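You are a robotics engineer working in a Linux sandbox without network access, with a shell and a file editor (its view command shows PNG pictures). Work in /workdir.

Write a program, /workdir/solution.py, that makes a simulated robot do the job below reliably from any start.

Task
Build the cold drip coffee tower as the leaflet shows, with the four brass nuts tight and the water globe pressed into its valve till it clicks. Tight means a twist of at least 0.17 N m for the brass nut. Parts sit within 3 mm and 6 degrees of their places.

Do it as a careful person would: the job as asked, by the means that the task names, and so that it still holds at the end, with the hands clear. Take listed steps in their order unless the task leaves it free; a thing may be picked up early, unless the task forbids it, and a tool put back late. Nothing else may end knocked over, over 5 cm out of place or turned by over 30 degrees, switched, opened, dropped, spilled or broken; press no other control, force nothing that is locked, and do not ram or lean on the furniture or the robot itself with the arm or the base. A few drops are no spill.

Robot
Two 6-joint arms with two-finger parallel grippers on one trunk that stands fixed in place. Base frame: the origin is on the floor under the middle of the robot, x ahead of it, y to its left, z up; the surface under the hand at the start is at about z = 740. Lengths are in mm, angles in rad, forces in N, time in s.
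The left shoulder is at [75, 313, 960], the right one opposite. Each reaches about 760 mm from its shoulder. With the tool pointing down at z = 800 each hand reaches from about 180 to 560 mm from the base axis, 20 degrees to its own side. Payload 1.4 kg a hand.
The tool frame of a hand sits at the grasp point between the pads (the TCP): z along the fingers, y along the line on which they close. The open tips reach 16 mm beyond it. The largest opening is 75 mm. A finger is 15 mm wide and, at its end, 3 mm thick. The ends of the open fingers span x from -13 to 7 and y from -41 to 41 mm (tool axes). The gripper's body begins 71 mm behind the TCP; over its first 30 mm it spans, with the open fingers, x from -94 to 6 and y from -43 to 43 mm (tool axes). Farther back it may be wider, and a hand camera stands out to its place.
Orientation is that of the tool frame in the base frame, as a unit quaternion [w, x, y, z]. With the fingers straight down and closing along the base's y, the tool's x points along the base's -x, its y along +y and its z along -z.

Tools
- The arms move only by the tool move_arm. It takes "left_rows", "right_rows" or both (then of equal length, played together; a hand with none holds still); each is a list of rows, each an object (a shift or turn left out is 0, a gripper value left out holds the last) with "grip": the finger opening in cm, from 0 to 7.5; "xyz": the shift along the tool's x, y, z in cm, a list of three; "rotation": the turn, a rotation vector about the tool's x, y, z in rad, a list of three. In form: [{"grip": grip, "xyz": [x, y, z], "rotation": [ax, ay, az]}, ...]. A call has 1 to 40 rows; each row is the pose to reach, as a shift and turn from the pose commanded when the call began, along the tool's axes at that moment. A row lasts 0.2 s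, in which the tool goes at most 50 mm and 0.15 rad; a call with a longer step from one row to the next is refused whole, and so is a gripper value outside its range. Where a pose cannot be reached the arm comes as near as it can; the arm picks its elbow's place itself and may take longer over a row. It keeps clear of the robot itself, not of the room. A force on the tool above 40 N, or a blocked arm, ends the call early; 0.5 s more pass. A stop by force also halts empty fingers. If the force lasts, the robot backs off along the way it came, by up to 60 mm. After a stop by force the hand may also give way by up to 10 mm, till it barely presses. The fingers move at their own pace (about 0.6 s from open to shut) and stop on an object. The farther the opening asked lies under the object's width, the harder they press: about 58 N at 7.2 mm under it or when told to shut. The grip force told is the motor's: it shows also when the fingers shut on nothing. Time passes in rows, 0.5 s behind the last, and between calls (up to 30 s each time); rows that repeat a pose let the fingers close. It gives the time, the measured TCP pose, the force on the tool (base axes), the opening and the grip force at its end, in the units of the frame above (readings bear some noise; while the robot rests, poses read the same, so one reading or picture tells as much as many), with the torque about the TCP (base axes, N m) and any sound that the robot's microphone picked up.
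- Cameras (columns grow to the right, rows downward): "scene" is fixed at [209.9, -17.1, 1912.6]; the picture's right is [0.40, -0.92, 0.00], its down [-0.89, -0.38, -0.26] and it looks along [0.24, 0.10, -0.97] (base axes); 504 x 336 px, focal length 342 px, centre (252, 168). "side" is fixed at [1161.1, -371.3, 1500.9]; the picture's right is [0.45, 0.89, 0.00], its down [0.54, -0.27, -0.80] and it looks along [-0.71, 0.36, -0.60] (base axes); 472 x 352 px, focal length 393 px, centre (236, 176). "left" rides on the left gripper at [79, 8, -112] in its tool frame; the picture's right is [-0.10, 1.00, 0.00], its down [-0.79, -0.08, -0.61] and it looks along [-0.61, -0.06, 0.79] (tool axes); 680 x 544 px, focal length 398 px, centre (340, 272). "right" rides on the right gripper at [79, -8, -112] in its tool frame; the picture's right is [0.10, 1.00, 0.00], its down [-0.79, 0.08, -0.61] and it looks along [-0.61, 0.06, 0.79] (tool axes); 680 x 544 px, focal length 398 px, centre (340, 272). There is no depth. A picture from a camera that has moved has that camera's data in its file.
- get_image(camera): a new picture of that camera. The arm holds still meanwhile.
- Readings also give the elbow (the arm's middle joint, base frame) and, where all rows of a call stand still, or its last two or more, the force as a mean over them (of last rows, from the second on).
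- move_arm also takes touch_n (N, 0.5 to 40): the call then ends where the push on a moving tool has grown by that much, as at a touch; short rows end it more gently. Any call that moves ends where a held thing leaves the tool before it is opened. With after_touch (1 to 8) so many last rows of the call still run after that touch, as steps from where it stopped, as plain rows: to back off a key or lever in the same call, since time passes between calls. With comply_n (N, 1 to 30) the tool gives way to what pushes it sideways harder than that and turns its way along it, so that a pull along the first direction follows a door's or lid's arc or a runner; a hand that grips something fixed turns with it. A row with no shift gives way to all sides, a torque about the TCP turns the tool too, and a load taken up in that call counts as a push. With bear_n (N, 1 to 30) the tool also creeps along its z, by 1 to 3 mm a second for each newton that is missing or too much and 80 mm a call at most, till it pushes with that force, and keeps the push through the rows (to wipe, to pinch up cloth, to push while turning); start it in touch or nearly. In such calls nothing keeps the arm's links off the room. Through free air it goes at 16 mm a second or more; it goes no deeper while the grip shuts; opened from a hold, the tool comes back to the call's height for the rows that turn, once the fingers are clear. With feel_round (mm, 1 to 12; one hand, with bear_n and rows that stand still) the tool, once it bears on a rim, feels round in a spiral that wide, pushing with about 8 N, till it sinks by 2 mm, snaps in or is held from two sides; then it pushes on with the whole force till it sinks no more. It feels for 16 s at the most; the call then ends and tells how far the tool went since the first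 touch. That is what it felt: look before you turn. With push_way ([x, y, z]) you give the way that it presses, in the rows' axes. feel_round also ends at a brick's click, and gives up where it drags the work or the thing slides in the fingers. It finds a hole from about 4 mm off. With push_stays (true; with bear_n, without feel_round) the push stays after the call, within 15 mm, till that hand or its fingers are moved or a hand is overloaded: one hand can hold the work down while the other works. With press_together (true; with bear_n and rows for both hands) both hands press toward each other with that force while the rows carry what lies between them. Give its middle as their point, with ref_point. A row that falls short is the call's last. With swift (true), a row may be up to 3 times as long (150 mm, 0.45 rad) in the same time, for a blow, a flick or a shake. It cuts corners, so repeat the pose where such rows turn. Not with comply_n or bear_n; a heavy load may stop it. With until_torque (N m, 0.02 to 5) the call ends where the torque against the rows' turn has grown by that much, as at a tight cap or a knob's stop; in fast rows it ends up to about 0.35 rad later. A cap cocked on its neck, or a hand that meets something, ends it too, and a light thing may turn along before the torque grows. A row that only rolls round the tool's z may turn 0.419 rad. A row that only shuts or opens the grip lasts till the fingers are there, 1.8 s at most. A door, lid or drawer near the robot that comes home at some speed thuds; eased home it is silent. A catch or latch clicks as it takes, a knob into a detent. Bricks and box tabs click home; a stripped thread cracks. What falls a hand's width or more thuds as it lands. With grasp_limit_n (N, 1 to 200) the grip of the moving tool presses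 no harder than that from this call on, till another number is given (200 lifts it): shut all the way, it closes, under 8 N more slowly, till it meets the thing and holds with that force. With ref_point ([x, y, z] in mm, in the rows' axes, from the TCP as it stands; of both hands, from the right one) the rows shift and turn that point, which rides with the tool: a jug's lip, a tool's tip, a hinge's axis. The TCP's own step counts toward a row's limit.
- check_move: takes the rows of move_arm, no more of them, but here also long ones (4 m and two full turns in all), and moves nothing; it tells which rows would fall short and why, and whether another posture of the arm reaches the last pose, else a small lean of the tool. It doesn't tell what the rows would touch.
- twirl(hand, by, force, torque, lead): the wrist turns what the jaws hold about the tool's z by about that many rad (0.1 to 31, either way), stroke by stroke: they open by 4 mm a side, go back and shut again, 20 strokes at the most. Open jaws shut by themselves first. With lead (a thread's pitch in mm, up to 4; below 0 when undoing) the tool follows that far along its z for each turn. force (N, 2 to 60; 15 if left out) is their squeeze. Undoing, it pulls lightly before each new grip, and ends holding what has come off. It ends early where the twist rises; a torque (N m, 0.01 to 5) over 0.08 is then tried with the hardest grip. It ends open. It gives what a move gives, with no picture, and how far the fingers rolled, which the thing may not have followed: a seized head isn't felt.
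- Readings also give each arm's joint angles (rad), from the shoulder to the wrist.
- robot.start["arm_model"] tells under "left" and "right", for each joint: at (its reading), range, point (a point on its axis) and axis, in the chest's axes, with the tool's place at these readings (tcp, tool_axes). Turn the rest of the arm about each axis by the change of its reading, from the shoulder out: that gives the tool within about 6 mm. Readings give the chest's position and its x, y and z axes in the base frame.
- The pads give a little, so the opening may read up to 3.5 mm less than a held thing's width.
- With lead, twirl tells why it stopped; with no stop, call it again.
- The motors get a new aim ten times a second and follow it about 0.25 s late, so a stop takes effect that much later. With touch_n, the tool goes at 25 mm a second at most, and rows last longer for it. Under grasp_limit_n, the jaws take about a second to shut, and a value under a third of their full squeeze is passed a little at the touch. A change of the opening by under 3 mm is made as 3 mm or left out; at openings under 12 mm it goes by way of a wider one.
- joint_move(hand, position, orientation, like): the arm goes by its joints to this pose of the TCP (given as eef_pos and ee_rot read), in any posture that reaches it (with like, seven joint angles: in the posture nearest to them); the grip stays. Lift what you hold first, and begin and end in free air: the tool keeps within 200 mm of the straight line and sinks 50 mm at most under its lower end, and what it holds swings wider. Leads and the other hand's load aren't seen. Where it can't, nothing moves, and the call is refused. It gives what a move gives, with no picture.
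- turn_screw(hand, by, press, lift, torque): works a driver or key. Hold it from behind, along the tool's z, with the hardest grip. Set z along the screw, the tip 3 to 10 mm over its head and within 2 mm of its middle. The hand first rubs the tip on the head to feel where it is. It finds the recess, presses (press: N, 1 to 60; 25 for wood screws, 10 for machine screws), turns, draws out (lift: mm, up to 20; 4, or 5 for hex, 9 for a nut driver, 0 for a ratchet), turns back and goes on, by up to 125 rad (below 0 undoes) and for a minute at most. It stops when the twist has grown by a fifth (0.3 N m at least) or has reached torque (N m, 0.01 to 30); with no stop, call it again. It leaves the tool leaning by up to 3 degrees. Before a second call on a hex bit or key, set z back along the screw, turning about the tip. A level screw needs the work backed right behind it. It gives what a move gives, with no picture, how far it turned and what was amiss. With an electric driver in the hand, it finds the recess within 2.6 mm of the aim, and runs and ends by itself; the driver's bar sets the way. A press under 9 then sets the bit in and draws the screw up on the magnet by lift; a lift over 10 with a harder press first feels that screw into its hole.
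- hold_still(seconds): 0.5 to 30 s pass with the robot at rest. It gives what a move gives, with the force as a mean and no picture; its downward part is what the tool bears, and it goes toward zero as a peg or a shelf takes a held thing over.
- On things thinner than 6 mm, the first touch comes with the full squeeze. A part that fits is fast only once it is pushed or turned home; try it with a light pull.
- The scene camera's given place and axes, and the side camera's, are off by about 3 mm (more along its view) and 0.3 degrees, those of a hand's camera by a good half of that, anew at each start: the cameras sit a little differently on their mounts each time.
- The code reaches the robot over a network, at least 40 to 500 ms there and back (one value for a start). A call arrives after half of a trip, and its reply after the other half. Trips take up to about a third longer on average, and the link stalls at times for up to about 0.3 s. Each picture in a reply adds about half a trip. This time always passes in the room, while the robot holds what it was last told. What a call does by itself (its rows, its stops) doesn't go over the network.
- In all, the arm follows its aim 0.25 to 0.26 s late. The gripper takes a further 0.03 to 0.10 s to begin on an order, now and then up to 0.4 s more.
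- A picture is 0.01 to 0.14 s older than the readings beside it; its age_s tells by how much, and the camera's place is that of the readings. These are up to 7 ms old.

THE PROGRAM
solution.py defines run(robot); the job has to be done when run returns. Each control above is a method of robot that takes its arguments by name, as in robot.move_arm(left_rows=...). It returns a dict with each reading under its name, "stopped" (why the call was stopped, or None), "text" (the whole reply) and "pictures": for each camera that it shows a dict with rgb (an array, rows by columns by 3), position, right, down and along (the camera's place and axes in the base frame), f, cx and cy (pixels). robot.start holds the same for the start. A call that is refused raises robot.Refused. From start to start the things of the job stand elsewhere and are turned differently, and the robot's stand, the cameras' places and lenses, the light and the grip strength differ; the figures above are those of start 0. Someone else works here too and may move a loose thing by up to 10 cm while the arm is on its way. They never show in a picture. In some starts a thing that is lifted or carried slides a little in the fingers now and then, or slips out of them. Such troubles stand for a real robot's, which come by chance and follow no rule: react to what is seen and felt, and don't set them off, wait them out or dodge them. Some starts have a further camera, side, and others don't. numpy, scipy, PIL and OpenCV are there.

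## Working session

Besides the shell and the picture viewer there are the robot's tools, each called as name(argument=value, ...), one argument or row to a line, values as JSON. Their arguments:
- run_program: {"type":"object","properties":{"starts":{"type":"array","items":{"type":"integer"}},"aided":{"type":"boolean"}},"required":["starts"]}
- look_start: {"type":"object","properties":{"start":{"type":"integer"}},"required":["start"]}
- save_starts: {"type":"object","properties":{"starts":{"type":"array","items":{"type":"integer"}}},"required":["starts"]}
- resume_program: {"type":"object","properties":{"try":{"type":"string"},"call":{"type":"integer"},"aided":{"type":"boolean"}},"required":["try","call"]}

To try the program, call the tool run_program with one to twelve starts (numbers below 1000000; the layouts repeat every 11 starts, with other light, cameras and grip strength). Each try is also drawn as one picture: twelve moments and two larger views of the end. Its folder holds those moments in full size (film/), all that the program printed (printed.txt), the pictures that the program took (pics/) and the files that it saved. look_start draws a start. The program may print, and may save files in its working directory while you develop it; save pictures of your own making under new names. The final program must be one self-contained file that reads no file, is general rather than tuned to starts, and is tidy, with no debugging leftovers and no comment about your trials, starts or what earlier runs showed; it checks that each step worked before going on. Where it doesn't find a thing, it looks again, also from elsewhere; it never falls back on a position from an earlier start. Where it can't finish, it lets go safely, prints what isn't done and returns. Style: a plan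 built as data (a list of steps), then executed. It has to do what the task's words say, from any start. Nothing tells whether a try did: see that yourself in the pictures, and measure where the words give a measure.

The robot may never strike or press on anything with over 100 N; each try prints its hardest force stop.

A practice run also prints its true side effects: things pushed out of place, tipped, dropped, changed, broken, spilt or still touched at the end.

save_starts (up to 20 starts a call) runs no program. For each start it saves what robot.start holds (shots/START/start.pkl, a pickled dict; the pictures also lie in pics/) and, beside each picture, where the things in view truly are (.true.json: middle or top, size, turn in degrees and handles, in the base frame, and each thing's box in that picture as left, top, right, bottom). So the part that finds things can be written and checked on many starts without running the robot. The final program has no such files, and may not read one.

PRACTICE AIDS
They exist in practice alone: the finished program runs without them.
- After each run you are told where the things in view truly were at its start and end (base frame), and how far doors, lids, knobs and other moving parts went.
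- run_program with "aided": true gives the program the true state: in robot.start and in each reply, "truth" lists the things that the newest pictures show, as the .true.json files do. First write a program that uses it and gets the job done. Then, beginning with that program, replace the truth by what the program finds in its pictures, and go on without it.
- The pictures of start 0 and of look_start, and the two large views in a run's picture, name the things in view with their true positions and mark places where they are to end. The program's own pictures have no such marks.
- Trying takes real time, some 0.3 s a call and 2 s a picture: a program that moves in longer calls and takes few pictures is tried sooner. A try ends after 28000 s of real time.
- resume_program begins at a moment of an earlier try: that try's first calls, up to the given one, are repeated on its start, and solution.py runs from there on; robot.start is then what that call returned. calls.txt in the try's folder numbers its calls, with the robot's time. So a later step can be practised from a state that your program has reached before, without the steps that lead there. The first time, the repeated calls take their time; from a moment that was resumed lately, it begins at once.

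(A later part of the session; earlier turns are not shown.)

```bash
cd /workdir && cat src/d_view.py src/e_world.py
```

```text
# ---------------------------------------------------------------------------------- pictures

class View:
    """One picture. Poses called X give a shape in the frame of the camera that took it."""

    def __init__(self, picture):
        self.rgb, self.f = picture["rgb"], picture["f"]
        self.centre = np.array([picture["cx"], picture["cy"]]) - 0.5
        self.size = np.array(self.rgb.shape[1::-1])
        self.image = cv2.GaussianBlur(16 * np.sqrt(self.rgb.astype(np.float32) + 8), (0, 0), 0.7)
        gx, gy = cv2.Sobel(self.image, -1, 1, 0) / 8, cv2.Sobel(self.image, -1, 0, 1) / 8
        xx, yy, xy = (gx * gx).sum(2), (gy * gy).sum(2), (gx * gy).sum(2)
        self.grain = np.dstack([xx - yy, 2 * xy]) / (xx + yy + 9)[..., None]
        self._blurred, self._tone = {}, None

    def project(self, points):
        return points[..., :2] / np.maximum(points[..., 2:], 1) * self.f + self.centre

    def inside(self, pixels, border=3):
        return ((pixels > border) & (pixels < self.size - 1 - border)).all(-1)

    def visible(self, shape, X, screens=()):
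        """The shape's edge samples that are in sight. Screens are solids with their poses."""
        eye = inv(X)[:3, 3]
        edges = shape.edges
        first, second = (np.sum((edges[:, :3] - eye) * edges[:, k:k + 3], 1) < 1e-9 for k in (6, 9))
        edges = edges[(first ^ second) | ((edges[:, 12] > 0) & (first | second))]
        points = apply(X, edges[:, :3])
        keep = (points[:, 2] > 20) & self.inside(self.project(points))
        edges, points = edges[keep], points[keep]
        for solid, Y in [(solid, X) for solid in shape.solids if solid.opaque] + list(screens):
            rays, middle = unit(points), apply(Y, solid.middle)
            near = middle @ middle - (rays @ middle) ** 2 < solid.radius ** 2
            if near.any():
                back = inv(Y)
                near[near] = solid.hides(back[:3, 3], apply(back, points[near]))
                edges, points = edges[~near], points[~near]
        return edges

    def trace(self, edges, X):
        """The pixels of edge samples and the directions across them."""
        points = apply(X, edges[:, :3])
        pixels = self.project(points)
        along = self.project(points + 0.1 * edges[:, 3:6] @ X[:3, :3].T) - pixels
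        return pixels, unit(along[:, ::-1] * (1, -1))

    def slopes(self, points, directions, X):
        """How far the shape's points move along these picture directions with a shift and turn of X."""
        P = apply(X, points)
        G = (np.c_[directions, -np.sum(directions * P[:, :2], 1) / P[:, 2]] * self.f / P[:, 2:]) @ X[:3, :3]
        return np.c_[G, np.cross(points, G)]

    def scan(self, pixels, across, reach, blur):
        """How well the edges suit the picture at every shift within reach."""
        if (reach, blur) not in self._blurred:
            grain = cv2.GaussianBlur(self.grain, (0, 0), blur) * blur ** 0.5
            self._blurred[reach, blur] = [np.pad(grain[..., k], reach) for k in (0, 1)]
        straight, slant = self._blurred[reach, blur]
        total = np.zeros((2 * reach + 1, 2 * reach + 1), np.float32)
        for (u, v), (a, b) in zip(np.round(pixels).astype(int), across.astype(np.float32)):
            window = np.s_[v:v + 2 * reach + 1, u:u + 2 * reach + 1]
            total += straight[window] * (a * a - b * b) + slant[window] * (2 * a * b)
        return total / len(pixels)

    def colours(self, pixels, image=None):
        pixels = np.atleast_2d(pixels).astype(np.float32)
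        grid = pixels if pixels.ndim == 3 else pixels[None]
        out = cv2.remap(self.image if image is None else image, grid[..., 0], grid[..., 1], cv2.INTER_LINEAR,
                        borderMode=cv2.BORDER_REPLICATE)
        return out if pixels.ndim == 3 else out[0]

    def match(self, pixels, across, reach):
        """For each sample, the way to the likeliest edge across it, and that edge's strength (0 to 1)."""
        steps = np.arange(-reach - 1, reach + 1.1, 0.5)
        line = pixels[:, None] + across[:, None] * steps[:, None]
        along = (across[:, ::-1] * (1, -1))[:, None]
        profile = sum(self.colours(line + k * along) for k in (-1.2, 0, 1.2)) / 3
        slope = np.linalg.norm(profile[:, 2:] - profile[:, :-2], axis=2)
        before, here, after, steps = slope[:, :-2], slope[:, 1:-1], slope[:, 2:], steps[2:-2]
        merit = np.where((here >= before) & (here > after), here / (here + 6), 0) * np.exp(-0.8 * (steps / reach) ** 2)
        best = np.arange(len(pixels)), merit.argmax(1)
        before, here, after = before[best], here[best], after[best]
        way = steps[best[1]] + 0.25 * (before - after) / np.minimum(before - 2 * here + after, -1e-6)
        found = merit[best] > 0
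        return np.where(found, way, 0), np.where(found, here ** 2 / (here ** 2 + 9), 0)

    def refine(self, shape, X, expected, spread, screens, reaches):
        """Fits X to the edges, held back by the covariance of the expected pose."""
        prior = np.linalg.inv(spread)
        for reach in reaches:
            edges = self.visible(shape, X, screens)
            if len(edges) < MIN_SAMPLES:
                return None
            pixels, across = self.trace(edges, X)
            way, strength = self.match(pixels, across, reach)
            found = pixels + across * way[:, None]
            for _ in range(4):
                miss = np.sum((found - self.project(apply(X, edges[:, :3]))) * across, 1)
                J = self.slopes(edges[:, :3], across, X)
                weight = strength / (1 + (miss / (0.35 * reach)) ** 2) ** 2
                info, pull = J.T @ (J * weight[:, None]), J.T @ (weight * miss)
                step = np.linalg.solve(info + prior, pull - prior @ log(inv(expected) @ X))
                X = X @ exp(step)
        offset = log(inv(expected) @ X)
        return Fit(X, float(np.mean(strength * np.exp(-miss ** 2))), edges[:, :3], info,
                   pull + info @ (offset - step), float(offset @ prior @ offset))

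    def search(self, shape, expected, spread, screens):
        """The best fit of a shape around its expected pose, as far out as the covariance allows."""
        edges = self.visible(shape, expected, screens)
        seen = edges if len(edges) >= MIN_SAMPLES else shape.edges
        middle, root = seen[:, :3].mean(0), np.linalg.cholesky(spread)
        if apply(expected, middle)[2] < 20:
            return None
        G = self.slopes(np.array([middle, middle]), np.eye(2), expected)
        across = self.trace(seen, expected)[1]
        warp = np.sqrt(np.mean(np.sum(((self.slopes(seen[:, :3], across, expected) - across @ G) @ root) ** 2, 1)))
        shift = G @ spread @ G.T + 0.25 * np.eye(2)
        drift = np.sqrt(np.linalg.eigvalsh(shift)[1])
        reach, blur = int(np.clip(3.5 * drift + 2, 5, 30)), 1.0 if warp < 1.5 else 2.0
        grid = np.stack(np.meshgrid(*[np.arange(-reach, reach + 1)] * 2), -1)
        gain = spread @ G.T @ np.linalg.inv(shift)
        rng, starts = np.random.default_rng(0), []
        for k in range(int(np.clip(2 * warp ** 2 + (drift / 5) ** 2, 1, 160))):
            x = root @ rng.normal(size=6) * min(k, 1)
            X = expected @ exp(x)
            sample = self.visible(shape, X, screens)
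            if len(sample) < max(MIN_SAMPLES, 0.4 * len(edges)):
                continue
            shifts = grid + G @ x
            merit = self.scan(*self.trace(sample[::len(sample) // 200 + 1], X), reach, blur)
            merit = merit - 0.004 * np.sum(shifts @ np.linalg.inv(shift) * shifts, -1)
            way = grid[np.unravel_index(merit.argmax(), merit.shape)]
            slope = self.slopes(np.array([middle, middle]), np.eye(2), X)
            starts.append((merit.max(), X @ exp(gain @ np.linalg.solve(slope @ gain, way))))
        starts = [X for _, X in sorted(starts, key=lambda start: -start[0])[:4]]
        fits = [self.refine(shape, X, expected, spread, screens, (6, 4, 3, 2, 2) if warp > 1 else (3, 2, 2))
                for X in starts]
        return max(filter(None, fits), key=lambda fit: fit.score - 0.004 * fit.surprise, default=None)

    def colour_map(self, colour, camera, xs, ys, z):
        """How much the picture looks like a colour at a level grid of points in the room."""
        back = inv(camera)
        if self._tone is None:
            tone = np.log(self.rgb.astype(np.float32) + 4)
            tone = np.dstack([tone.mean(2), tone[..., 0] - tone[..., 1], tone[..., 2] - tone[..., 1]])
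            table = apply(back, box(np.arange(330, 800, 10), np.arange(-550, 550, 10), (TABLE,)))
            table = self.colours(self.project(table[(table[:, 2] > 20) & self.inside(self.project(table))]), tone)
            self._tone = tone - np.median(table[table[:, 1] <= np.percentile(table[:, 1], 40)], 0)
        mean, sigma = COLOURS[colour]
        likeness = 1 / (1 + (np.sum(((self._tone - mean) / sigma) ** 2, 2) / 7) ** 2)
        grid = apply(back, np.stack(np.meshgrid(xs, ys, z, indexing="ij"), -1)[:, :, 0])
        pixels = self.project(grid)
        return self.colours(pixels, likeness.astype(np.float32)) * (self.inside(pixels) & (grid[..., 2] > 20))

    def table_edge(self, camera):
        """The x of the table's near edge."""
        xs = np.arange(150, 550, 2.0)
        green = self.colour_map("table", camera, xs, np.arange(-200, 200, 5.0), TABLE).mean(1)
        return xs[np.argmin(np.cumsum(green - 0.35))]

    def sweep(self, shape, camera, middle, reach, cell=2.5):
        """Poses on the table, within reach of the middle, at which a shape's colours show: the best first."""
        rim = int(max(np.linalg.norm(points[:, :2], axis=1).max() for _, points in shape.paints) / cell) + 2
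        xs, ys = (m + cell * np.arange(-int(r / cell) - rim, int(r / cell) + rim + 1) for m, r in zip(middle, reach))
        layers = [self.colour_map(colour, camera, xs, ys, TABLE + points[0, 2]) for colour, points in shape.paints]
        n, m = len(xs) - 2 * rim, len(ys) - 2 * rim
        best, turns = np.zeros((n, m)), np.zeros((n, m))
        for yaw in np.arange(0, shape.period + 1e-3, np.pi / 36):
            merit = 1.0
            for layer, (_, points) in zip(layers, shape.paints):
                cells = np.round((points @ rz(yaw).T)[:, :2] / cell).astype(int) + rim
                merit = merit * sum(layer[i:i + n, j:j + m] for i, j in cells) / len(cells)
            turns[merit > best] = yaw
            best = np.maximum(best, merit)
        peaks = np.argwhere((best == cv2.dilate(best, np.ones((11, 11)))) & (best > 0.3 ** len(layers)))
        return sorted(((best[i, j] ** (1 / len(layers)), at(xs[i + rim], ys[j + rim], TABLE, turns[i, j])) for i, j in peaks),
                      key=lambda found: -found[0])


MIN_SAMPLES = 14


class Fit:
    """A shape found in a picture: its pose, the share of its edges that matched, and what that tells."""

    def __init__(self, X, score, points, info, pull, surprise):
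        self.X, self.score, self.points, self.info, self.pull, self.surprise = X, score, points, info, pull, surprise


# -------------------------------------------------------------------- what is where: the filter

class Belief:
    """An error-state Kalman filter over everything whose pose is uncertain."""

    def __init__(self):
        self.P, self.members = np.zeros((0, 0)), []

    def enrol(self, member, sigma):
        n = len(self.P)
        self.P = np.pad(self.P, (0, len(sigma)))
        self.members.append(member)
        span = slice(n, n + len(sigma))
        self.reset(span, np.diag(np.square(sigma)))
        return span

    def reset(self, span, covariance):
        self.P[span, :] = self.P[:, span] = 0
        self.P[span, span] = covariance

    def loosen(self, span, sigma):
        self.P[span, span] += np.diag(np.square(sigma))

    def update(self, H, info, pull, floor):
        """Takes in a measurement of H x given in information form; floor is its least covariance."""
        spread = H @ self.P @ H.T + floor
        gain = self.P @ H.T @ np.linalg.inv(np.eye(len(H)) + info @ spread)
        change = gain @ pull
        self.P = self.P - gain @ info @ H @ self.P
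        self.P = (self.P + self.P.T) / 2
        for member in self.members:
            member.correct(change[member.span])


class Body:
    """A rigid thing, posed in the frame of what carries it (None: the room)."""

    def __init__(self, belief, name, shape, carrier, T, sigma):
        self.belief, self.name, self.shape, self.carrier, self.T = belief, name, shape, carrier, T
        self.span = belief.enrol(self, sigma)

    def pose(self):
        return self.carrier.pose() @ self.T if self.carrier else self.T

    def jacobian(self):
        H = self.carrier.jacobian() if self.carrier else np.zeros((6, len(self.belief.P)))
        H[:, self.span] += adjoint(self.pose())
        return H

    def correct(self, change):
        self.T = self.T @ exp(change)

    def put(self, carrier, T, sigma, frame=np.eye(4)):
        """Hands the body to a carrier. Sigma is meant in a frame that is given in the body's own."""
        self.carrier, self.T = carrier, T
        self.belief.reset(self.span, adjoint(frame) @ np.diag(np.square(sigma)) @ adjoint(frame).T)

    def turn_about(self, W):
        """Takes another pose in the room that looks the same."""
        change, P = inv(self.pose()) @ W, self.belief.P
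        self.T, A = self.T @ change, adjoint(inv(change))
        P[self.span, :] = A @ P[self.span, :]
        P[:, self.span] = P[:, self.span] @ A.T

    def loosen(self, shift, turn):
        """Allows for the body having slid and turned on its support."""
        self.belief.loosen(self.span, (shift, shift, 0, 0, 0, turn))

    def rides_on(self, other):
        return self is other or (isinstance(self.carrier, Body) and self.carrier.rides_on(other)) or self.carrier is other


class ArmModel:
    """Where an arm truly is for its readings: joint offsets, play, sag, and the seat of its shoulder."""

    OFFSET = np.array([0.015, 0.015, 0.02, 0.06, 0.04, 0.025])
    PLAY = np.array([0.0015, 0.0015, 0.002, 0.003, 0.003, 0.004])
    SAG = np.array([0.0, 0.006, 0.008, 0.012, 0.012, 0.0])
    SEAT = np.array([14.0, 10.0, 8.0, 0.006, 0.006, 0.001])

    def __init__(self, belief, side):
        self.belief, self.side, self.errors = belief, side, np.zeros(24)
        self.span = belief.enrol(self, np.r_[self.OFFSET, self.PLAY, self.SAG, self.SEAT])
        self.q = None

    def correct(self, change):
        self.errors += change

    def moved_to(self, q):
        """New readings; what was learnt about the play fades with the way that the joints have gone."""
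        if self.q is not None:
            keep = np.exp(-np.abs(q - self.q) / 0.25 - np.linalg.norm(q - self.q) / 0.8)
            play, P = slice(self.span.start + 6, self.span.start + 12), self.belief.P
            self.errors[6:12] *= keep
            P[play, :] *= keep[:, None]
            P[:, play] *= keep
            self.belief.loosen(play, self.PLAY * np.sqrt(1 - keep ** 2))
        self.q = q

    def levers(self, q):
        """The lever of the hand's weight about each joint, in units of 300 mm."""
        F = frames(self.side, q)
        hand, (x, y, _) = apply(F[6], -0.5 * HAND), axes(self.side, F).T
        dx, dy, _ = np.array([hand - T[:3, 3] for T in F[:6]]).T
        return (y * dx - x * dy) / 300

    def joint_errors(self, q):
        return self.errors[:6] + self.errors[6:12] + self.errors[12:18] * self.levers(q)

    def seat(self):
        T = pose(np.eye(3), shoulder(self.side))
        return T @ exp(self.errors[18:]) @ inv(T)

    def frames(self, q=None):
        q = self.q if q is None else q
        seat = self.seat()
        return [seat @ T for T in frames(self.side, q + self.joint_errors(q))]

    def pose(self, q=None):
        return self.frames(q)[-1]

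    def jacobian(self):
        S = adjoint(self.seat()) @ screws(self.side, self.q + self.joint_errors(self.q))
        H = np.zeros((6, len(self.belief.P)))
        H[:, self.span] = np.c_[S, S, S * self.levers(self.q), adjoint(self.seat() @ pose(np.eye(3), shoulder(self.side)))]
        return H

    def solve(self, T):
        """The readings at which the tool is truly at T, and the room that is left there."""
        q, room = inverse(self.side, inv(self.seat()) @ T)
        reading = q - self.joint_errors(q)
        return reading, min(room, inverse(self.side, forward(self.side, reading))[1])


def report(*what):
    pass


def note(*what):
    pass


def observe(view, camera, body, screens):
    """Looks for a body in a view and, if it is found, lets the filter learn from it."""
    belief, W = body.belief, body.pose()
    expected = inv(camera.pose()) @ W
    H = adjoint(inv(W)) @ (body.jacobian() - camera.jacobian())
    floor = np.diag(np.square([0.12, 0.12, 0.12, 0.001, 0.001, 0.001]))
    fit = view.search(body.shape, expected, H @ belief.P @ H.T + floor, screens)
    report(view, camera, body, fit, screens)
    if fit is None or fit.score < body.kind.least or fit.surprise > 40:
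        return None
    middle = fit.points.mean(0)
    ray, size = middle - inv(fit.X)[:3, 3], np.sqrt(np.linalg.eigvalsh(np.cov(fit.points.T))[1])
    depth = np.r_[ray * np.linalg.norm(ray) / view.f * 0.15 / size, 0, 0, 0]
    share = min(1.0, 60 / len(fit.points))
    belief.update(H, fit.info * share, fit.pull * share, floor + np.outer(depth, depth))
    return fit
```

```bash
cd /workdir && cat src/f_arm.py src/g_room.py src/h_find.py
```

```text
# ---------------------------------------------------------------------------------- the arms

def clearances(points, obstacles):
    """For each row of points, a lower bound of its distance from the obstacles, up to 60 mm."""
    size = min(points.shape[1], 24)
    groups = points[:, np.minimum(np.arange(-(-points.shape[1] // size) * size), points.shape[1] - 1)].reshape(-1, size, 3)
    middles = groups.mean(1)
    spans = np.linalg.norm(groups - middles[:, None], axis=2).max(1)
    balls = np.array([np.r_[apply(T, solid.middle), solid.radius] for solid, T in obstacles]).reshape(-1, 4)
    near = cdist(balls[:, :3], middles) < balls[:, 3:] + spans + 60
    least = np.full(len(groups), 60.0)
    for k in np.flatnonzero(near.any(1)):
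        solid, back, which = obstacles[k][0], inv(obstacles[k][1]), np.flatnonzero(near[k])
        which = which[solid.distance(apply(back, middles[which])) < spans[which] + least[which]]
        least[which] = np.minimum(least[which], solid.distance(apply(back, groups[which])).min(1))
    return least.reshape(len(points), -1).min(1)


def solids(pieces):
    return [(solid, T) for shape, T in pieces for solid in shape.solids]


def between(A, B, share):
    return pose(A[:3, :3] @ exp(share * log(inv(A) @ B))[:3, :3], A[:3, 3] + share * (B[:3, 3] - A[:3, 3]))


class Arm:
    """Moves one arm. Poses are true ones; joint vectors are readings, which lie off the command under load."""

    FRICTION = np.array([4.4, 12.0, 9.0, 8.0, 6.8, 6.8]) / 1000
    STIFFNESS = np.array([80.0, 80, 80, 10, 10, 10]) * 1000
    LEVER = np.array([450.0, 450, 400, 300, 220, 150])
    MARGIN = 28.0

    def __init__(self, world, side):
        self.world, self.side, self.model = world, side, ArmModel(world.belief, side)
        self.camera = Body(world.belief, side, None, self.model, mount(side), [1.2] * 3 + [0.003] * 3)
        self.fingers, self.palm, self.wrist = {s: finger_shape(s) for s in (1, -1)}, palm_shape(side), wrist_shape()
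        self.links = link_shape((0, 0, 0), (0, 0, UPPER_ARM)), link_shape((-30, 0, 0), FOREARM)
        self.held, self.command, self.in_step, self.parked, self.bias = None, None, False, False, np.zeros(6)

    def read(self, reply):
        q = np.delete(reply[self.side + "_joint angles"], 2)
        tcp, S = forward(self.side, q)[:3, 3], screws(self.side, q)
        J = S[:3] + np.cross(S[3:].T, tcp).T
        self.model.moved_to(q + J.T @ np.linalg.solve(J @ J.T + 1e5 * np.eye(3), reply[self.side + "_eef_pos"] - tcp))
        self.opening, self.force = reply[self.side + "_gripper_width"], np.array(reply[self.side + "_ft_force"])
        self.torque = np.array(reply[self.side + "_torque"])

    @property
    def q(self):
        return self.model.q

    def pose(self):
        return self.model.pose()

    def pieces(self, q=None, opening=None):
        """The shapes of the arm, from the shoulder out, with their poses."""
        F, half = self.model.frames(q), (self.opening if opening is None else opening) / 2
        return [(self.links[0], F[1]), (self.links[1], F[2]), (self.wrist, F[3]), (self.palm, F[6])] + \
               [(finger, F[6] @ at(0, s * half, 0)) for s, finger in self.fingers.items()]

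    def clearance(self, qs, obstacles, opening=None, load=None, which=np.s_[1:]):
        """How far pieces of the arm and its load (a shape and its pose in the tool frame) stay from the obstacles."""
        rows = []
        for q in qs:
            pieces = self.pieces(q, opening)
            pieces = pieces[which] + ([(load[0], pieces[3][1] @ load[1])] if load else [])
            rows.append(np.vstack([apply(T, shape.skin()) for shape, T in pieces]))
        return clearances(np.array(rows), obstacles)

    def length(self, steps):
        """About how far the hand goes with these changes of the joints."""
        return np.linalg.norm(steps * self.LEVER, axis=-1)

    def detours(self, ends, spread, rng):
        """Random postures over and beside the way between two, the nearest first."""
        tools = [forward(self.side, q) for q in ends]
        far, wide = max(T[0, 3] for T in tools) + 30, max(480, *(abs(T[1, 3]) for T in tools)) + 1
        poses = [shifted(T, spread * (rng.uniform(0, 240) * UP - rng.uniform(0, 160) * unit(T[:3, 2] * (1, 1, 0))))
                 for T in tools * 8]
        for share in np.clip(rng.uniform(-0.3, 1.3, 50), 0, 1):
            T = forward(self.side, ends[0] + (ends[1] - ends[0]) * share)
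            T = shifted(T, spread * rng.uniform((-200, -130, -30), (40, 130, 240)))
            poses.append(T @ exp(spread * np.r_[0, 0, 0, 0, rng.uniform(-0.5, 0.3), 0]))
        solutions = [inverse(self.side, T) for T in poses if 200 < T[0, 3] < far and abs(T[1, 3]) < wide]
        return sorted((q for q, room in solutions if room > 0.06), key=lambda q: self.length(q - ends).sum())

    def route(self, goal, rounds):
        """Waypoints from here to the goal that keep clear of everything; None if none are found."""
        obstacles, load = self.world.obstacles(self), self.held and (self.held.shape, self.held.T)
        ends = np.array([self.q, goal])
        slack = self.clearance(ends, obstacles, load=load) - 3

        def clear(a, b):
            qs = np.linspace(a, b, int(self.length(b - a) / 18) + 4)
            away = self.length(qs[:, None] - ends)
            needed = np.minimum((slack + 0.1 * np.maximum(away - 100, 0.3 * away)).min(1), self.MARGIN)
            return all((self.clearance(qs[k::4], obstacles, load=load) >= needed[k::4]).all() for k in (2, 0, 1, 3))

        def shortened(way):
            skip = next((k for k in range(len(way) - 1, 1, -1) if clear(way[0], way[k])), 1)
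            return way if len(way) < 3 else way[:1] + shortened(way[skip:])

        if clear(*ends):
            return list(ends)
        trees, rng = ([[ends[0]]], [[ends[1]]]), np.random.default_rng(0)
        for spread in (0.4, 0.7, 1, 1, 1.3, 1.6)[:rounds]:
            for q in self.detours(ends, spread, rng):
                if self.clearance([q], obstacles, load=load)[0] > self.MARGIN:
                    nearest = [sorted(tree, key=lambda way: self.length(way[-1] - q))[:2] for tree in trees]
                    ways = [next((way + [q] for way in near if clear(way[-1], q)), None) for near in nearest]
                    if all(ways):
                        return shortened(ways[0] + ways[1][-2::-1])
                    for tree, way in zip(trees, ways):
                        tree += [way] if way else []
        return None

    def send(self, commands, grip=None, **options):
        """Plays joint commands as rows, one for each (more where a step is too long), with one opening or one each."""
        steps, last, pace = [], self.command, 3 if options.get("swift") else 1
        for q, opening in zip(commands, np.broadcast_to(grip, len(commands))):
            step = log(inv(forward(self.side, last)) @ forward(self.side, q))
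            n = int(max(np.linalg.norm(step[:3]) / 44, np.linalg.norm(step[3:]) / 0.135) / pace) + 1
            steps += [(k, opening) for k in np.linspace(last, q, n + 1)[1:]]
            last = q
        for first in range(0, len(steps), 40):
            back, rows = inv(forward(self.side, self.command)), []
            for self.command, opening in steps[first:first + 40]:
                x = log(back @ forward(self.side, self.command))
                rows.append({"xyz": (x[:3] / 10).tolist(), "rotation": x[3:].tolist()})
                if opening is not None:
                    rows[-1]["grip"] = float(np.clip(opening, 0, 75)) / 10
            reply = self.world.call("move_arm", **{self.side + "_rows": rows}, **options)
            if reply["stopped"] or "out of reach" in reply["text"]:
                self.command, self.in_step = self.q, False
                break
        return reply

    def synchronise(self):
        """After a stop the robot's own command is unknown; this sets it to where the arm stands."""
        if not self.in_step:
            self.command, T = self.q, forward(self.side, self.q)
            self.world.call("joint_move", hand=self.side, position=T[:3, 3].tolist(),
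                            orientation=np.roll(Rotation.from_matrix(T[:3, :3]).as_quat(), 1).tolist())
            self.in_step = True

    def holding(self, q, push=(0, 0, 0), twist=0.0):
        """The command that holds the joints at q, with the load, while the load or the fingertips push and twist."""
        point, weight = (self.held.T[:3, 3], self.held.kind.weight) if self.held else (TIPS, 0)
        force = weight * UP + push
        moment = np.cross(apply(forward(self.side, q), point), force) + twist * UP
        return q + self.bias + screws(self.side, q).T @ np.r_[force, moment] / self.STIFFNESS

    def leading(self, start, qs, push=(0, 0, 0), twist=0.0):
        """Commands that lead the joints through these readings, going beyond them by what the friction takes."""
        trail, commands = start, []
        for q in qs:
            trail = np.clip(trail, q - 0.002, q + 0.002)
            commands.append(self.holding(q, push, twist) + self.FRICTION * (q - trail) / 0.002)
        return commands + commands[-1:]

    def follow(self, qs, push=(0, 0, 0), **options):
        start = self.q
        reply = self.send(self.leading(start, qs, push), **options)
        if not np.any(push) and not reply["stopped"]:
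            self.bias += 0.2 * np.clip(qs[-1] - self.q, -0.01, 0.01) * (np.abs(qs[-1] - start) > 0.02)
        return reply

    def shake(self, T, push=(0, 0, 0), twist=0.0):
        """Rocks the joints, less and less, so that their friction lets them come to rest at a pose."""
        command, rock = self.holding(self.reach(T), push, twist), self.FRICTION * (1, 1, -1, -1, -1, 1)
        self.send([command] + [command + rock * size * (-1) ** k for k, size in enumerate(np.linspace(2.1, 1, 8))] + [command])

    def settle(self, T, point, within=0.7):
        """Brings a point of the tool to its place in free air as exactly as the joints allow."""
        for _ in range(3):
            self.shake(T)
            miss = apply(self.pose(), point) - apply(T, point)
            if np.linalg.norm(miss * (1, 1, 0.4)) < within:
                return
            self.bias += 0.6 * np.clip(self.reach(T) - self.q, -0.02, 0.02)

    def reach(self, T):
        q, room = self.model.solve(T)
        if room < 0.02:
            raise Trouble(f"a place is beyond the {self.side} arm")
        return q

    def travel(self, T, **options):
        """Goes to a pose through free air; the other arm makes way if it has to."""
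        goal, other, way = self.reach(T), self.world.other(self), None
        if not other.parked and self.clearance([goal], solids(other.pieces()))[0] > 50:
            way = self.route(goal, 2)
        if way is None:
            other.park()
        self.ride(way or self.route(goal, 6), **options)

    def park(self, **options):
        """Goes to the side, out of the other arm's way and out of the scene camera's view."""
        if not self.parked:
            s = SIDE[self.side]
            self.ride(self.route(self.reach(hand_pose((215, -s * 500, 1020), -s * 0.9, 0.35)), 6), **options)
            self.parked = True

    def ride(self, way, **options):
        if way is None:
            raise Trouble(f"no clear way for the {self.side} arm")
        self.synchronise()
        self.parked, qs = False, []
        for a, b in zip(way, way[1:]):
            n = int(self.length(b - a) / 45) + 3
            qs += [a + (b - a) * (1 - np.cos(np.pi * k / n)) / 2 for k in range(1, n + 1)]
        if self.follow(qs, **options)["stopped"]:
            raise Trouble(f"the {self.side} arm was stopped on its way")

    def line(self, *poses, step=12.0, **options):
        """Moves the tool along straight lines, by so many mm a row."""
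        qs, A = [], self.pose()
        for B in poses:
            x = log(inv(A) @ B)
            n = int(max(np.linalg.norm(x[:3]), 150 * np.linalg.norm(x[3:])) / step) + 1
            qs += [self.reach(between(A, B, k / n)) for k in range(1, n + 1)]
            A = B
        return self.follow(qs, **options)

    def rise(self, height, **options):
        self.synchronise()
        return self.line(shifted(self.pose(), height * UP), **options)

    def grip(self, opening):
        """Moves the fingers while the joints are at ease."""
        self.synchronise()
        return self.send([self.holding(self.q)] * 3, grip=opening)


# ---------------------------------------------------------------------------------- the room

class World:
    """The robot, its cameras and the things on the table."""

    def __init__(self, robot):
        self.robot, self.belief, self.bodies = robot, Belief(), []
        self.arms = {side: Arm(self, side) for side in SIDE}
        self.cameras = {side: arm.camera for side, arm in self.arms.items()}
        self.views = {name: View(picture) for name, picture in robot.start["pictures"].items()}
        for name, picture in robot.start["pictures"].items():
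            if name not in SIDE:
                turn = Rotation.from_matrix(np.array([picture["right"], picture["down"], picture["along"]]).T)
                self.cameras[name] = Body(self.belief, name, None, None, pose(turn.as_matrix(), picture["position"]),
                                          [3, 3, 5] + [0.005] * 3)
        self.table = Solid(box((-200, 1500), (-1200, 1200), (TABLE - 300, TABLE)))
        self.furniture = [self.table, Solid(box((-100, 115), (-420, 420), (TABLE, 1010)))]
        for arm in self.arms.values():
            arm.read(robot.start)

    def call(self, name, **arguments):
        reply = getattr(self.robot, name)(**arguments)
        for arm in self.arms.values() if "left_eef_pos" in reply else ():
            arm.read(reply)
        return reply

    def add(self, name, carrier, T, sigma):
        body = Body(self.belief, name, KINDS[name].shape, carrier, T, sigma)
        body.kind, body.fitted = KINDS[name], False
        self.bodies.append(body)
        return body

    def all(self, name):
        return [body for body in self.bodies if body.name == name]

    def other(self, arm):
        return next(other for other in self.arms.values() if other is not arm)

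    def obstacles(self, arm=None, but=()):
        """Solids with their poses; with an arm, those that it could hit, the other arm among them."""
        pieces = [(body.shape, body.pose()) for body in self.bodies if body not in but and not (arm and body is arm.held)]
        pieces += self.other(arm).pieces() if arm else []
        return [(solid, np.eye(4)) for solid in self.furniture if solid not in but] + solids(pieces)

    def screens(self, camera, body, arms=None):
        """What may hide a body from a camera at this pose; arms, if given, are their pieces."""
        pieces = [(other.shape, other.pose()) for other in self.bodies if other is not body]
        pieces += arms or [piece for arm in self.arms.values() for piece in arm.pieces()]
        back = inv(camera)
        target = apply(back @ body.pose(), body.shape.skin())
        middle = (target.min(0) + target.max(0)) / 2
        size = np.linalg.norm(target - middle, axis=1).max() + 40
        screens = [(solid, back @ T) for solid, T in solids(pieces) if solid.opaque]
        points = np.array([apply(T, solid.middle) for solid, T in screens])
        shares = np.clip(points @ middle / (middle @ middle), 0, 1)
        apart = np.linalg.norm(points - np.outer(shares, middle), axis=1) - shares * size
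        return [screen for screen, gap in zip(screens, apart) if gap < screen[0].radius]

    def in_sight(self, name, body, camera=None, arms=None):
        """The edge samples of a body that a camera should see."""
        camera = self.cameras[name].pose() if camera is None else camera
        return self.views[name].visible(body.shape, inv(camera) @ body.pose(), self.screens(camera, body, arms))

    def picture(self, name):
        self.views[name] = View(self.call("get_image", camera=name)["pictures"][name])

    def observe(self, name, body):
        camera = self.cameras[name]
        return observe(self.views[name], camera, body, self.screens(camera.pose(), body))

    def look(self, name, *wanted):
        """Takes a picture, gets its bearings from the large things in it, and returns the wanted ones that it found."""
        self.picture(name)
        marks = [body for body in self.bodies if body.kind.landmark and body not in wanted]
        marks = sorted(((len(self.in_sight(name, body)), body) for body in marks), key=lambda mark: -mark[0])
        for count, body in marks[:5]:
            if count > 60:
                self.observe(name, body)
        return [body for body in wanted if self.observe(name, body)]


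# ---------------------------------------------------------------------------- finding things

LOOSE = ["base", "pillar rack", "glass rack", "shelf", "shelf", "carafe", "lid", "filter", "nut", "nut", "nut", "nut"]
RACKS = {"pillar rack": [(name, (x, y, 19)) for name, y in (("dark pillar", -25), ("pale pillar", 25)) for x in SLOTS],
         "glass rack": [("cup", (-85, 0, 40)), ("valve", (-5, 0, 40)), ("globe", (80, 0, 40))]}
ON_TABLE = [9, 9, 0.15, 0.001, 0.001, 0.06]
IN_RACK = [0.5, 0.5, 0.2, 0.006, 0.006, 0.02]


def worth(world, arm, q, bodies, point, radius):
    """How well a hand's camera sees these bodies around a point, with the joints at q."""
    camera, arms = arm.model.pose(q) @ arm.camera.T, world.other(arm).pieces() + arm.pieces(q)
    seen = [np.sum(np.linalg.norm(apply(body.pose(), world.in_sight(arm.side, body, camera, arms)[:, :3]) - point, axis=1) < radius)
            for body in bodies]
    return np.prod(seen) ** (1 / len(seen)) / max(np.linalg.norm(camera[:3, 3] - point), 200)


def face(world, arm, bodies, point=None, radius=200, seed=0, avoid=()):
    """Brings a hand's camera to where it sees these bodies well, unless it does so already."""
    point = apply(bodies[0].pose(), bodies[0].shape.skin().mean(0)) if point is None else point
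    obstacles, lens = world.obstacles(arm) + list(avoid), world.views[arm.side]
    radial = np.arctan2(*(point - shoulder(arm.side))[1::-1])
    rng, choices = np.random.default_rng(seed), []
    for k in range(1200):
        T = hand_pose((0, 0, 0), radial + rng.uniform(-0.9, 0.9), rng.uniform(0, 1.3))
        ray = unit(np.r_[(rng.uniform((140, 70), (540, 200)) - lens.centre) / lens.f, 1])
        T = shifted(T, point - apply(T @ arm.camera.T, ray * rng.uniform(220, 400)))
        q, room = arm.model.solve(T)
        if room > 0.15 and T[0, 3] > 200 and arm.clearance([q], obstacles)[0] > 52:
            choices.append((worth(world, arm, q, bodies, point, radius) / (1 + np.linalg.norm(q - arm.q) / 6), k, T))
            if len(choices) == 25:
                break
    if not choices:
        raise Trouble(f"no view of the {bodies[0].name} for the {arm.side} hand")
    stay = not seed and arm.clearance([arm.q], obstacles)[0] > 35
    if not stay or worth(world, arm, arm.q, bodies, point, radius) < 0.8 * max(choices)[0]:
        arm.travel(max(choices)[2])


def candidates(world, camera, name, middle, reach, but=()):
    """Places of a kind of thing in a camera's last picture that no known thing takes up."""
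    taken = [(solid, T) for solid, T in world.obstacles(but=[*but, *world.furniture])]
    found = world.views[camera].sweep(KINDS[name].shape, world.cameras[camera].pose(), middle, reach)
    return [T for merit, T in found[:12] if merit > 0.6 and clearances(apply(T, [[(0, 0, 5)]]), taken)[0] > 5]


def refind(world, body):
    """Looks for a thing that is no longer where it was."""
    for arm in world.arms.values():
        arm.park()
    world.picture("scene")
    riders = [other for other in world.bodies if other.rides_on(body)]
    places = candidates(world, "scene", body.name, (570, 0), (310, 580), riders)
    if not places:
        raise Trouble(f"the {body.name} is nowhere to be seen")
    body.put(None, places[0], ON_TABLE)
    world.observe("scene", body)


def survey(world):
    """Finds everything on the table, and lets each hand learn its errors from a few views."""
    unknown = Solid(box((280, 1000), (-600, 600), (TABLE, TABLE + 175)))
    world.furniture.append(unknown)
    for arm in world.arms.values():
        arm.park(grip=75)
    world.furniture.remove(unknown)
    world.picture("scene")
    for name in LOOSE:
        places = candidates(world, "scene", name, (570, 0), (310, 580))
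        if not places:
            raise Trouble(f"a {name} is nowhere to be seen")
        body = world.add(name, None, places[0], ON_TABLE)
        for part, spot in RACKS.get(name, ()):
            world.add(part, body, at(*spot), IN_RACK)
        world.observe("scene", body)
    world.edge = world.views["scene"].table_edge(world.cameras["scene"].pose())
    behind = max(apply(shelf.pose(), shelf.shape.skin())[:, 0].max() for shelf in world.all("shelf")) + 15
    world.furniture.append(Solid(np.vstack([box((behind, 1100), (80, 600), (TABLE,)), box((behind + 90, 1100), (80, 600), (1050,))])))
    for side, names in (("left", ("base", "pillar rack", "shelf")), ("right", ("base", "glass rack", "lid"))):
        arm = world.arms[side]
        for name in names:
            face(world, arm, world.all(name)[:1])
            world.look(side, *[body for body in world.bodies if not body.kind.landmark and len(world.in_sight(side, body)) > 30])
        arm.park()
```

```bash
cd /workdir && cat src/i_hand.py src/j_base.py
```

```text
# ------------------------------------------------------------------- picking up and putting down

IN_HAND = [0.8, 0.4, 0.8, 0.008, 0.02, 0.008]
SEATED = [0.5, 0.5, 0.4, 0.004, 0.004, 0.01]


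def turns(shape):
    """The turns about its axis that leave a shape as it was."""
    return [at(0, 0, 0, a) for a in np.arange(0, 2 * np.pi - 1e-3, shape.period or np.pi / 12)]


def headroom(body, grip):
    """How far the hand must rise from a grip for its fingers to be above the part."""
    return body.shape.skin()[:, 2].max() - grip[2, 3] + 20


def strain(arm, T, lift, opening, obstacles, bound=np.inf):
    """How hard it is for a hand to come straight down to a pose; infinite where it can't, or beyond the bound."""
    qs, rooms = zip(*(arm.model.solve(shifted(T, height * UP)) for height in (4, lift / 2, lift)))
    cost = 0.08 / max(min(rooms), 1e-3) + 0.4 * (qs[0][4] - np.pi / 2) ** 2 + 0.15 * qs[0][5] ** 2
    if min(rooms) < 0.07 or cost > bound:
        return np.inf
    fingers = arm.clearance(qs[:2], obstacles, opening, which=np.s_[4:]).min()
    rest = arm.clearance(qs, obstacles, which=np.s_[1:4]).min()
    return cost + max(3 / fingers - 0.6, 0) + max(8 / rest - 0.3, 0) if fingers > 2 and rest > 5 else np.inf


def easiest(arm, poses, lift, opening, obstacles):
    """The least strain among these tool poses, and which of them has it."""
    best = np.inf, 0
    for room, k in sorted(((inverse(arm.side, T)[1], k) for k, T in enumerate(poses)), reverse=True):
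        if room > 0:
            best = min(best, (strain(arm, poses[k], lift, opening, obstacles, best[0]), k))
    return best


def choose_grip(world, body, seat, arms):
    """The cost, arm and tool pose (in the part's frame) that best suit both where a part is and its seat."""
    kind, obstacles, choices = body.kind, world.obstacles(but=[body]), []
    opening, symmetries = kind.width + 2 * kind.play, turns(body.shape)
    for arm, (point, tip, heading), tilt in itertools.product(arms, kind.grips, np.radians(kind.tilts)):
        grip = hand_pose(point, heading, tilt) @ at(*-tip)
        grips, lift = [turn @ grip for turn in symmetries], max(headroom(body, grip), kind.entry + 14)
        cost = 0.3 * tilt + easiest(arm, [seat @ G for G in grips], lift, opening, obstacles)[0]
        if cost < min(choices, default=[np.inf])[0]:
            more, k = easiest(arm, [body.pose() @ G for G in grips], lift, opening, obstacles)
            choices.append((cost + more, len(choices), arm, grips[k]))
    cost, _, arm, grip = min(choices, default=(np.inf, 0, None, None))
    return cost, arm, grip


def pick(world, arm, body, grip):
    kind = body.kind
    lift = max(headroom(body, grip), kind.entry + 14)
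    arm.travel(shifted(body.pose() @ grip, lift * UP), grip=kind.width + 2 * kind.play)
    body.loosen(0.7, 0.005)
    if not world.look(arm.side, body):
        raise Trouble(f"the {body.name} is not where it was")
    arm.line(shifted(body.pose() @ grip, 18 * UP), step=7)
    world.look(arm.side, body)
    arm.line(body.pose() @ grip, step=4)
    miss = log(inv(body.pose() @ grip) @ arm.pose())
    note("pick miss", miss[:3], np.degrees(miss[3:]))
    if np.linalg.norm(miss[:3]) > 1.2:
        arm.settle(body.pose() @ grip, TIPS, 1.0)
    arm.grip(0)
    miss = log(inv(body.pose() @ grip) @ arm.pose())
    note("closed", arm.opening, miss[:3], np.degrees(miss[3:]))
    if not -5 < arm.opening - kind.width < 3:
        arm.grip(kind.width + 2 * kind.play)
        arm.rise(lift)
        raise Trouble(f"the fingers missed the {body.name}")
    grip = grip @ exp(miss * (1, 0, 1, 0, 1, 0))
    body.put(arm.model, inv(grip), IN_HAND, grip)
    arm.held = body
    arm.rise(kind.entry + 14, step=4)
    note("lifted", arm.opening, arm.force)
    if arm.opening < kind.width - 6:
        raise Trouble(f"the {body.name} slipped from the fingers")


def align(world, arm, support, seat):
    """Holds a part just above its seat, watched by both hands' cameras. Returns a function for the tool's pose there."""
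    body, other = arm.held, world.other(arm)
    kind, obstacles = body.kind, world.obstacles(but=[body])

    def goal(height=0.0):
        return shifted((support.pose() if support else np.eye(4)) @ seat @ inv(body.T), height * UP)

    symmetries = turns(body.shape)
    poses = [goal() @ body.T @ turn @ inv(body.T) for turn in symmetries]
    lift = max(headroom(body, inv(body.T)), kind.entry + 14)
    body.turn_about(body.pose() @ inv(symmetries[easiest(arm, poses, lift, kind.width + 2 * kind.play, obstacles)[1]]))
    arm.travel(goal(kind.entry + 14))
    body.belief.loosen(body.span, [0.3] * 3 + [0.005] * 3)
    world.look(arm.side, *filter(None, (support, body)))
    if support:
        point = apply(support.pose() @ seat, body.shape.skin()[:, 2].min() * UP + kind.entry * UP)
        face(world, other, [body, support], point, max(60, kind.width * 2), avoid=solids(arm.pieces(arm.reach(goal()))))
        world.look(other.side, support, body)
    arm.line(goal(kind.entry + 5), step=4)
    arm.settle(goal(kind.entry + 5), apply(body.T, body.shape.skin()[:, 2].min() * UP))
    if support:
        world.look(other.side, support, body)
        world.look(arm.side, support, body)
        miss = log(inv(goal(kind.entry + 5) @ body.T) @ body.pose())
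        note("aligned", miss[:3], np.degrees(miss[3:]))
        if np.hypot(*miss[:2]) > 1.0:
            arm.settle(goal(kind.entry + 5), apply(body.T, body.shape.skin()[:, 2].min() * UP))
    return seat, goal


def lower(arm, goal):
    """Lowers the held part into its seat, rocking it where it sticks. Returns how far it stays above."""
    kind = arm.held.kind

    def gap():
        miss = log(inv(goal() @ arm.held.T) @ arm.held.pose())
        note("gap", miss[:3], np.degrees(miss[3:]), arm.force)
        return miss[2]

    arm.line(goal(), step=2.5)
    for force in kind.push * np.array([0.5, 1, 1, 1.5, 1.5]):
        before = gap()
        arm.shake(goal(max(before - 2, 0)), -force * UP)
        if gap() < 1.2 or (force >= kind.push and gap() > before - 0.4):
            break
    arm.send([arm.holding(arm.q)] * 2)
    return gap()


def release(arm, support, seat):
    body = arm.held
    lift = headroom(body, inv(body.T))
    body.put(support, seat, SEATED)
    arm.held = None
    arm.grip(body.kind.width + 2 * body.kind.play)
    arm.rise(lift, step=6)


def place(world, arm, support, seat):
    body = arm.held
    seat, goal = align(world, arm, support, seat)
    lower(arm, goal)
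    if body.name == "globe":
        press(arm)
    release(arm, support, seat)
    body.belief.loosen(body.span, [1, 1, 2 if support else 0, 0.01, 0.01, 0.02])
    world.look(arm.side, body)
    if support:
        world.look(world.other(arm).side, body)
    miss = log(inv(seat) @ body.T)
    note("placed", body.name, miss[:3], np.degrees(miss[3:]))


def fit(world, name, support, seat):
    """Fetches a part and sets it into its seat on the support."""
    loose = [body for body in world.all(name) if not body.fitted]
    loose = sorted(loose, key=lambda body: np.linalg.norm(body.pose()[:2, 3] - support.pose()[:2, 3]))[:2]
    (cost, arm, grip), body = min(((choose_grip(world, body, support.pose() @ seat, world.arms.values()), body) for body in loose),
                                  key=lambda choice: choice[0][0])
    if cost == np.inf:
        raise Trouble(f"no grip takes the {name} to its place")
    note("fit", name, arm.side, cost, np.degrees(np.arccos(-grip[2, 2])))
    pick(world, arm, body, grip)
    place(world, arm, support, seat)
    body.fitted = True
    return body


# ------------------------------------------------------------- bringing the base within reach

SITE, SITE_YAW = np.array([412.0, 0.0, TABLE]), -1.05
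GYRATION = 75.0


def facing(base):
    """The base's pose with its long axis to the robot's right, as the leaflet has it."""
    return base.pose() @ at(0, 0, 0, np.pi * (base.pose()[1, 0] > 0))


def towed(T, pin, end):
    """The poses that the base goes through when a point of it is pulled straight to a place."""
    poses, way = [T], end - apply(T, pin)
    n = int(np.linalg.norm(way) / 12) + 1
    for _ in range(n):
        x, y, _ = T[:3, :3] @ pin
        R = rz((x * way[1] - y * way[0]) / n / (GYRATION ** 2 + pin @ pin)) @ T[:3, :3]
        T = pose(R, apply(T, pin) + way / n - R @ pin)
        poses.append(T)
    return poses


def pinches(corner):
    """Tool poses in the base's frame with one fingertip in a corner hole and the other on a side next to it."""
    x, y, _ = corner
    for tilt, heading in itertools.product(np.radians((30, 37, 44, 51)), np.arange(4) * np.pi / 2):
        wall = (x, np.sign(y) * 56.3) if abs(np.cos(heading)) > 0.5 else (np.sign(x) * 81.3, y)
        tip = at(*wall, 22.6 - 5.5 * np.sin(2 * tilt), heading) @ at(-5.5 * np.cos(2 * tilt), 0, 0)
        yield tip @ hand_pose((0, 0, 0), 0, tilt) @ at(-7, 0, -16)


def choose_pinch(world, corner, track, obstacles):
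    """The cost, arm and tool pose that suit a tow best."""
    best = np.inf, None, None
    for arm, grip in itertools.product(world.arms.values(), pinches(corner)):
        cost = 0.0
        for T in (track[0], track[-1], track[len(track) // 2]):
            cost += strain(arm, T @ grip, 30, 19, obstacles, best[0] - cost) if cost < best[0] else np.inf
        best = (cost, arm, grip) if cost < best[0] else best
    return best


def plan_tow(world, base):
    """Up to two pulls, each a corner and the base's track, that bring the base nearest to the site. Nuts are ignored."""
    start, skin = facing(base), base.shape.skin()[::3]
    plans = [[]]
    for offset, (first, second) in itertools.product(box(range(0, 120, 14), range(-56, 70, 14), (0,)), itertools.permutations(CORNERS[1::2])):
        site = at(*SITE + offset, SITE_YAW)
        whole = towed(start, first, apply(site, first))
        plans.append([(first, whole)])
        plans += [[(first, whole[:k + 1]), (second, towed(whole[k], second, apply(site, second)))] for k in range(2, len(whole), 3)]

    def cost(plan):
        end = plan[-1][1][-1] if plan else start
        return np.linalg.norm(end[:3, 3] - SITE) / 12 + abs(yaw_of(end) - SITE_YAW) / 0.2 + 2 * len(plan)

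    obstacles = world.obstacles(but=[base, *world.all("nut")])
    things = world.obstacles(but=[base, world.table, *world.all("nut")])
    for plan in sorted(plans, key=cost):
        points = np.array([apply(T, skin) for T in [start] + [T for _, track in plan for T in track]])
        room = clearances(points, things)
        free = points[-1, :, 0].min() > world.edge - 15 and room[-1] > 18 and room.min() > min(room[0] - 4, 8)
        if not plan or (free and all(choose_pinch(world, *pull, obstacles)[0] < np.inf for pull in plan)):
            return plan


def move_aside(world, nut, lane):
    """Puts a nut on a free spot of the table, clear of the lane."""
    camera, xs, ys = world.cameras["scene"].pose(), np.arange(world.edge + 50, 560, 10), np.arange(-540, 540, 10.0)
    bare = cv2.blur(world.views["scene"].colour_map("table", camera, xs, ys, TABLE), (7, 7)) > 0.6
    spots = np.array([(xs[i], ys[j], TABLE) for i, j in np.argwhere(bare)])
    room = clearances(spots[:, None] + 5 * UP, world.obstacles(but=[nut, world.table]) + lane)
    spots = sorted(spots[room > 55], key=lambda spot: np.linalg.norm(spot - nut.pose()[:3, 3]))
    choices = [(choose_grip(world, nut, at(*spot), world.arms.values()), spot) for spot in spots[:40:10]]
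    (cost, arm, grip), spot = min(choices, key=lambda choice: choice[0][0], default=((np.inf, None, None), None))
    if cost == np.inf:
        raise Trouble("no free spot for a nut")
    note("aside", arm.side, cost, spot, np.degrees(np.arccos(-grip[2, 2])))
    pick(world, arm, nut, grip)
    place(world, arm, None, at(*spot))


def tow(world, base, corner, track):
    """Takes the base by the wall of a corner hole and pulls it, letting it swing in behind."""
    cost, arm, grip = choose_pinch(world, corner, track, world.obstacles(but=[base]))
    if cost == np.inf:
        raise Trouble("the base is out of reach")
    note("drag", arm.side, cost, np.degrees(np.arccos(-grip[2, 2])), grip[:3, 3], track[-1][:2, 3], np.degrees(yaw_of(track[-1])))
    pin = apply(grip, (7, 0, 16)) * (1, 1, 0)
    end = apply(track[-1], pin)
    arm.travel(shifted(facing(base) @ grip, 35 * UP), grip=18.5)
    base.loosen(0.7, 0.005)
    if not world.look(arm.side, base):
        raise Trouble("the base is not where it was")
    arm.line(shifted(facing(base) @ grip, 11 * UP), step=5)
    world.look(arm.side, base)
    arm.settle(shifted(facing(base) @ grip, 11 * UP), TIPS, 1.0)
    arm.line(facing(base) @ grip, step=2.5)
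    arm.shake(facing(base) @ grip, -3 * UP)
    arm.send([arm.command] * 3, grip=0)
    note("pinch", arm.opening, (arm.pose() - facing(base) @ grip)[:3, 3])
    force, held = 5.0, 8 < arm.opening < 14
    for _ in range(len(track)):
        way = end - apply(facing(base), pin)
        if not held or np.linalg.norm(way) < 7:
            break
        poses, hold = [T @ grip for T in towed(facing(base), pin, end)[1:3]], inv(arm.pose()) @ base.pose()
        arm.line(*poses, step=5, push=force * unit(way) - 3 * UP)
        lag = poses[-1][:3, 3] - arm.pose()[:3, 3]
        note("lag", lag, np.degrees(log(inv(poses[-1]) @ arm.pose())[3:]), force, arm.opening, arm.force, arm.torque)
        force, held = np.clip(force + 0.2 * lag @ unit(way), 2, 14), arm.opening > 8
        if held:
            T = arm.pose() @ hold
            base.put(None, at(*T[:2, 3], TABLE, yaw_of(T)), [3, 3, 0.15, 0.001, 0.001, 0.05])
            held = bool(world.look(arm.side, base)) and (arm.pose() - base.pose() @ grip)[2, 3] < 4
            note("slip", np.degrees(yaw_of(inv(T) @ base.pose())), (arm.pose() - facing(base) @ grip)[:3, 3], facing(base)[:2, 3], np.degrees(yaw_of(facing(base))))
    arm.grip(18.5)
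    arm.rise(35, step=6)
    base.loosen(2, 0.03)
    if not world.look(arm.side, base):
        refind(world, base)
    note("base at", base.pose()[:3, 3], np.degrees(yaw_of(facing(base))))


def bring_base(world):
    base = world.all("base")[0]
    for _ in range(6):
        plan = plan_tow(world, base)
        if not plan:
            break
        lane = solids((base.shape, T) for _, track in plan for T in track)
        for nut in sorted(world.all("nut"), key=lambda nut: nut.pose()[0, 3]):
            if clearances(apply(nut.pose(), [[5 * UP]]), lane)[0] < 35:
                move_aside(world, nut, lane)
        tow(world, base, *plan[0])
    base.turn_about(facing(base))
    base.fitted = True
    return base
```

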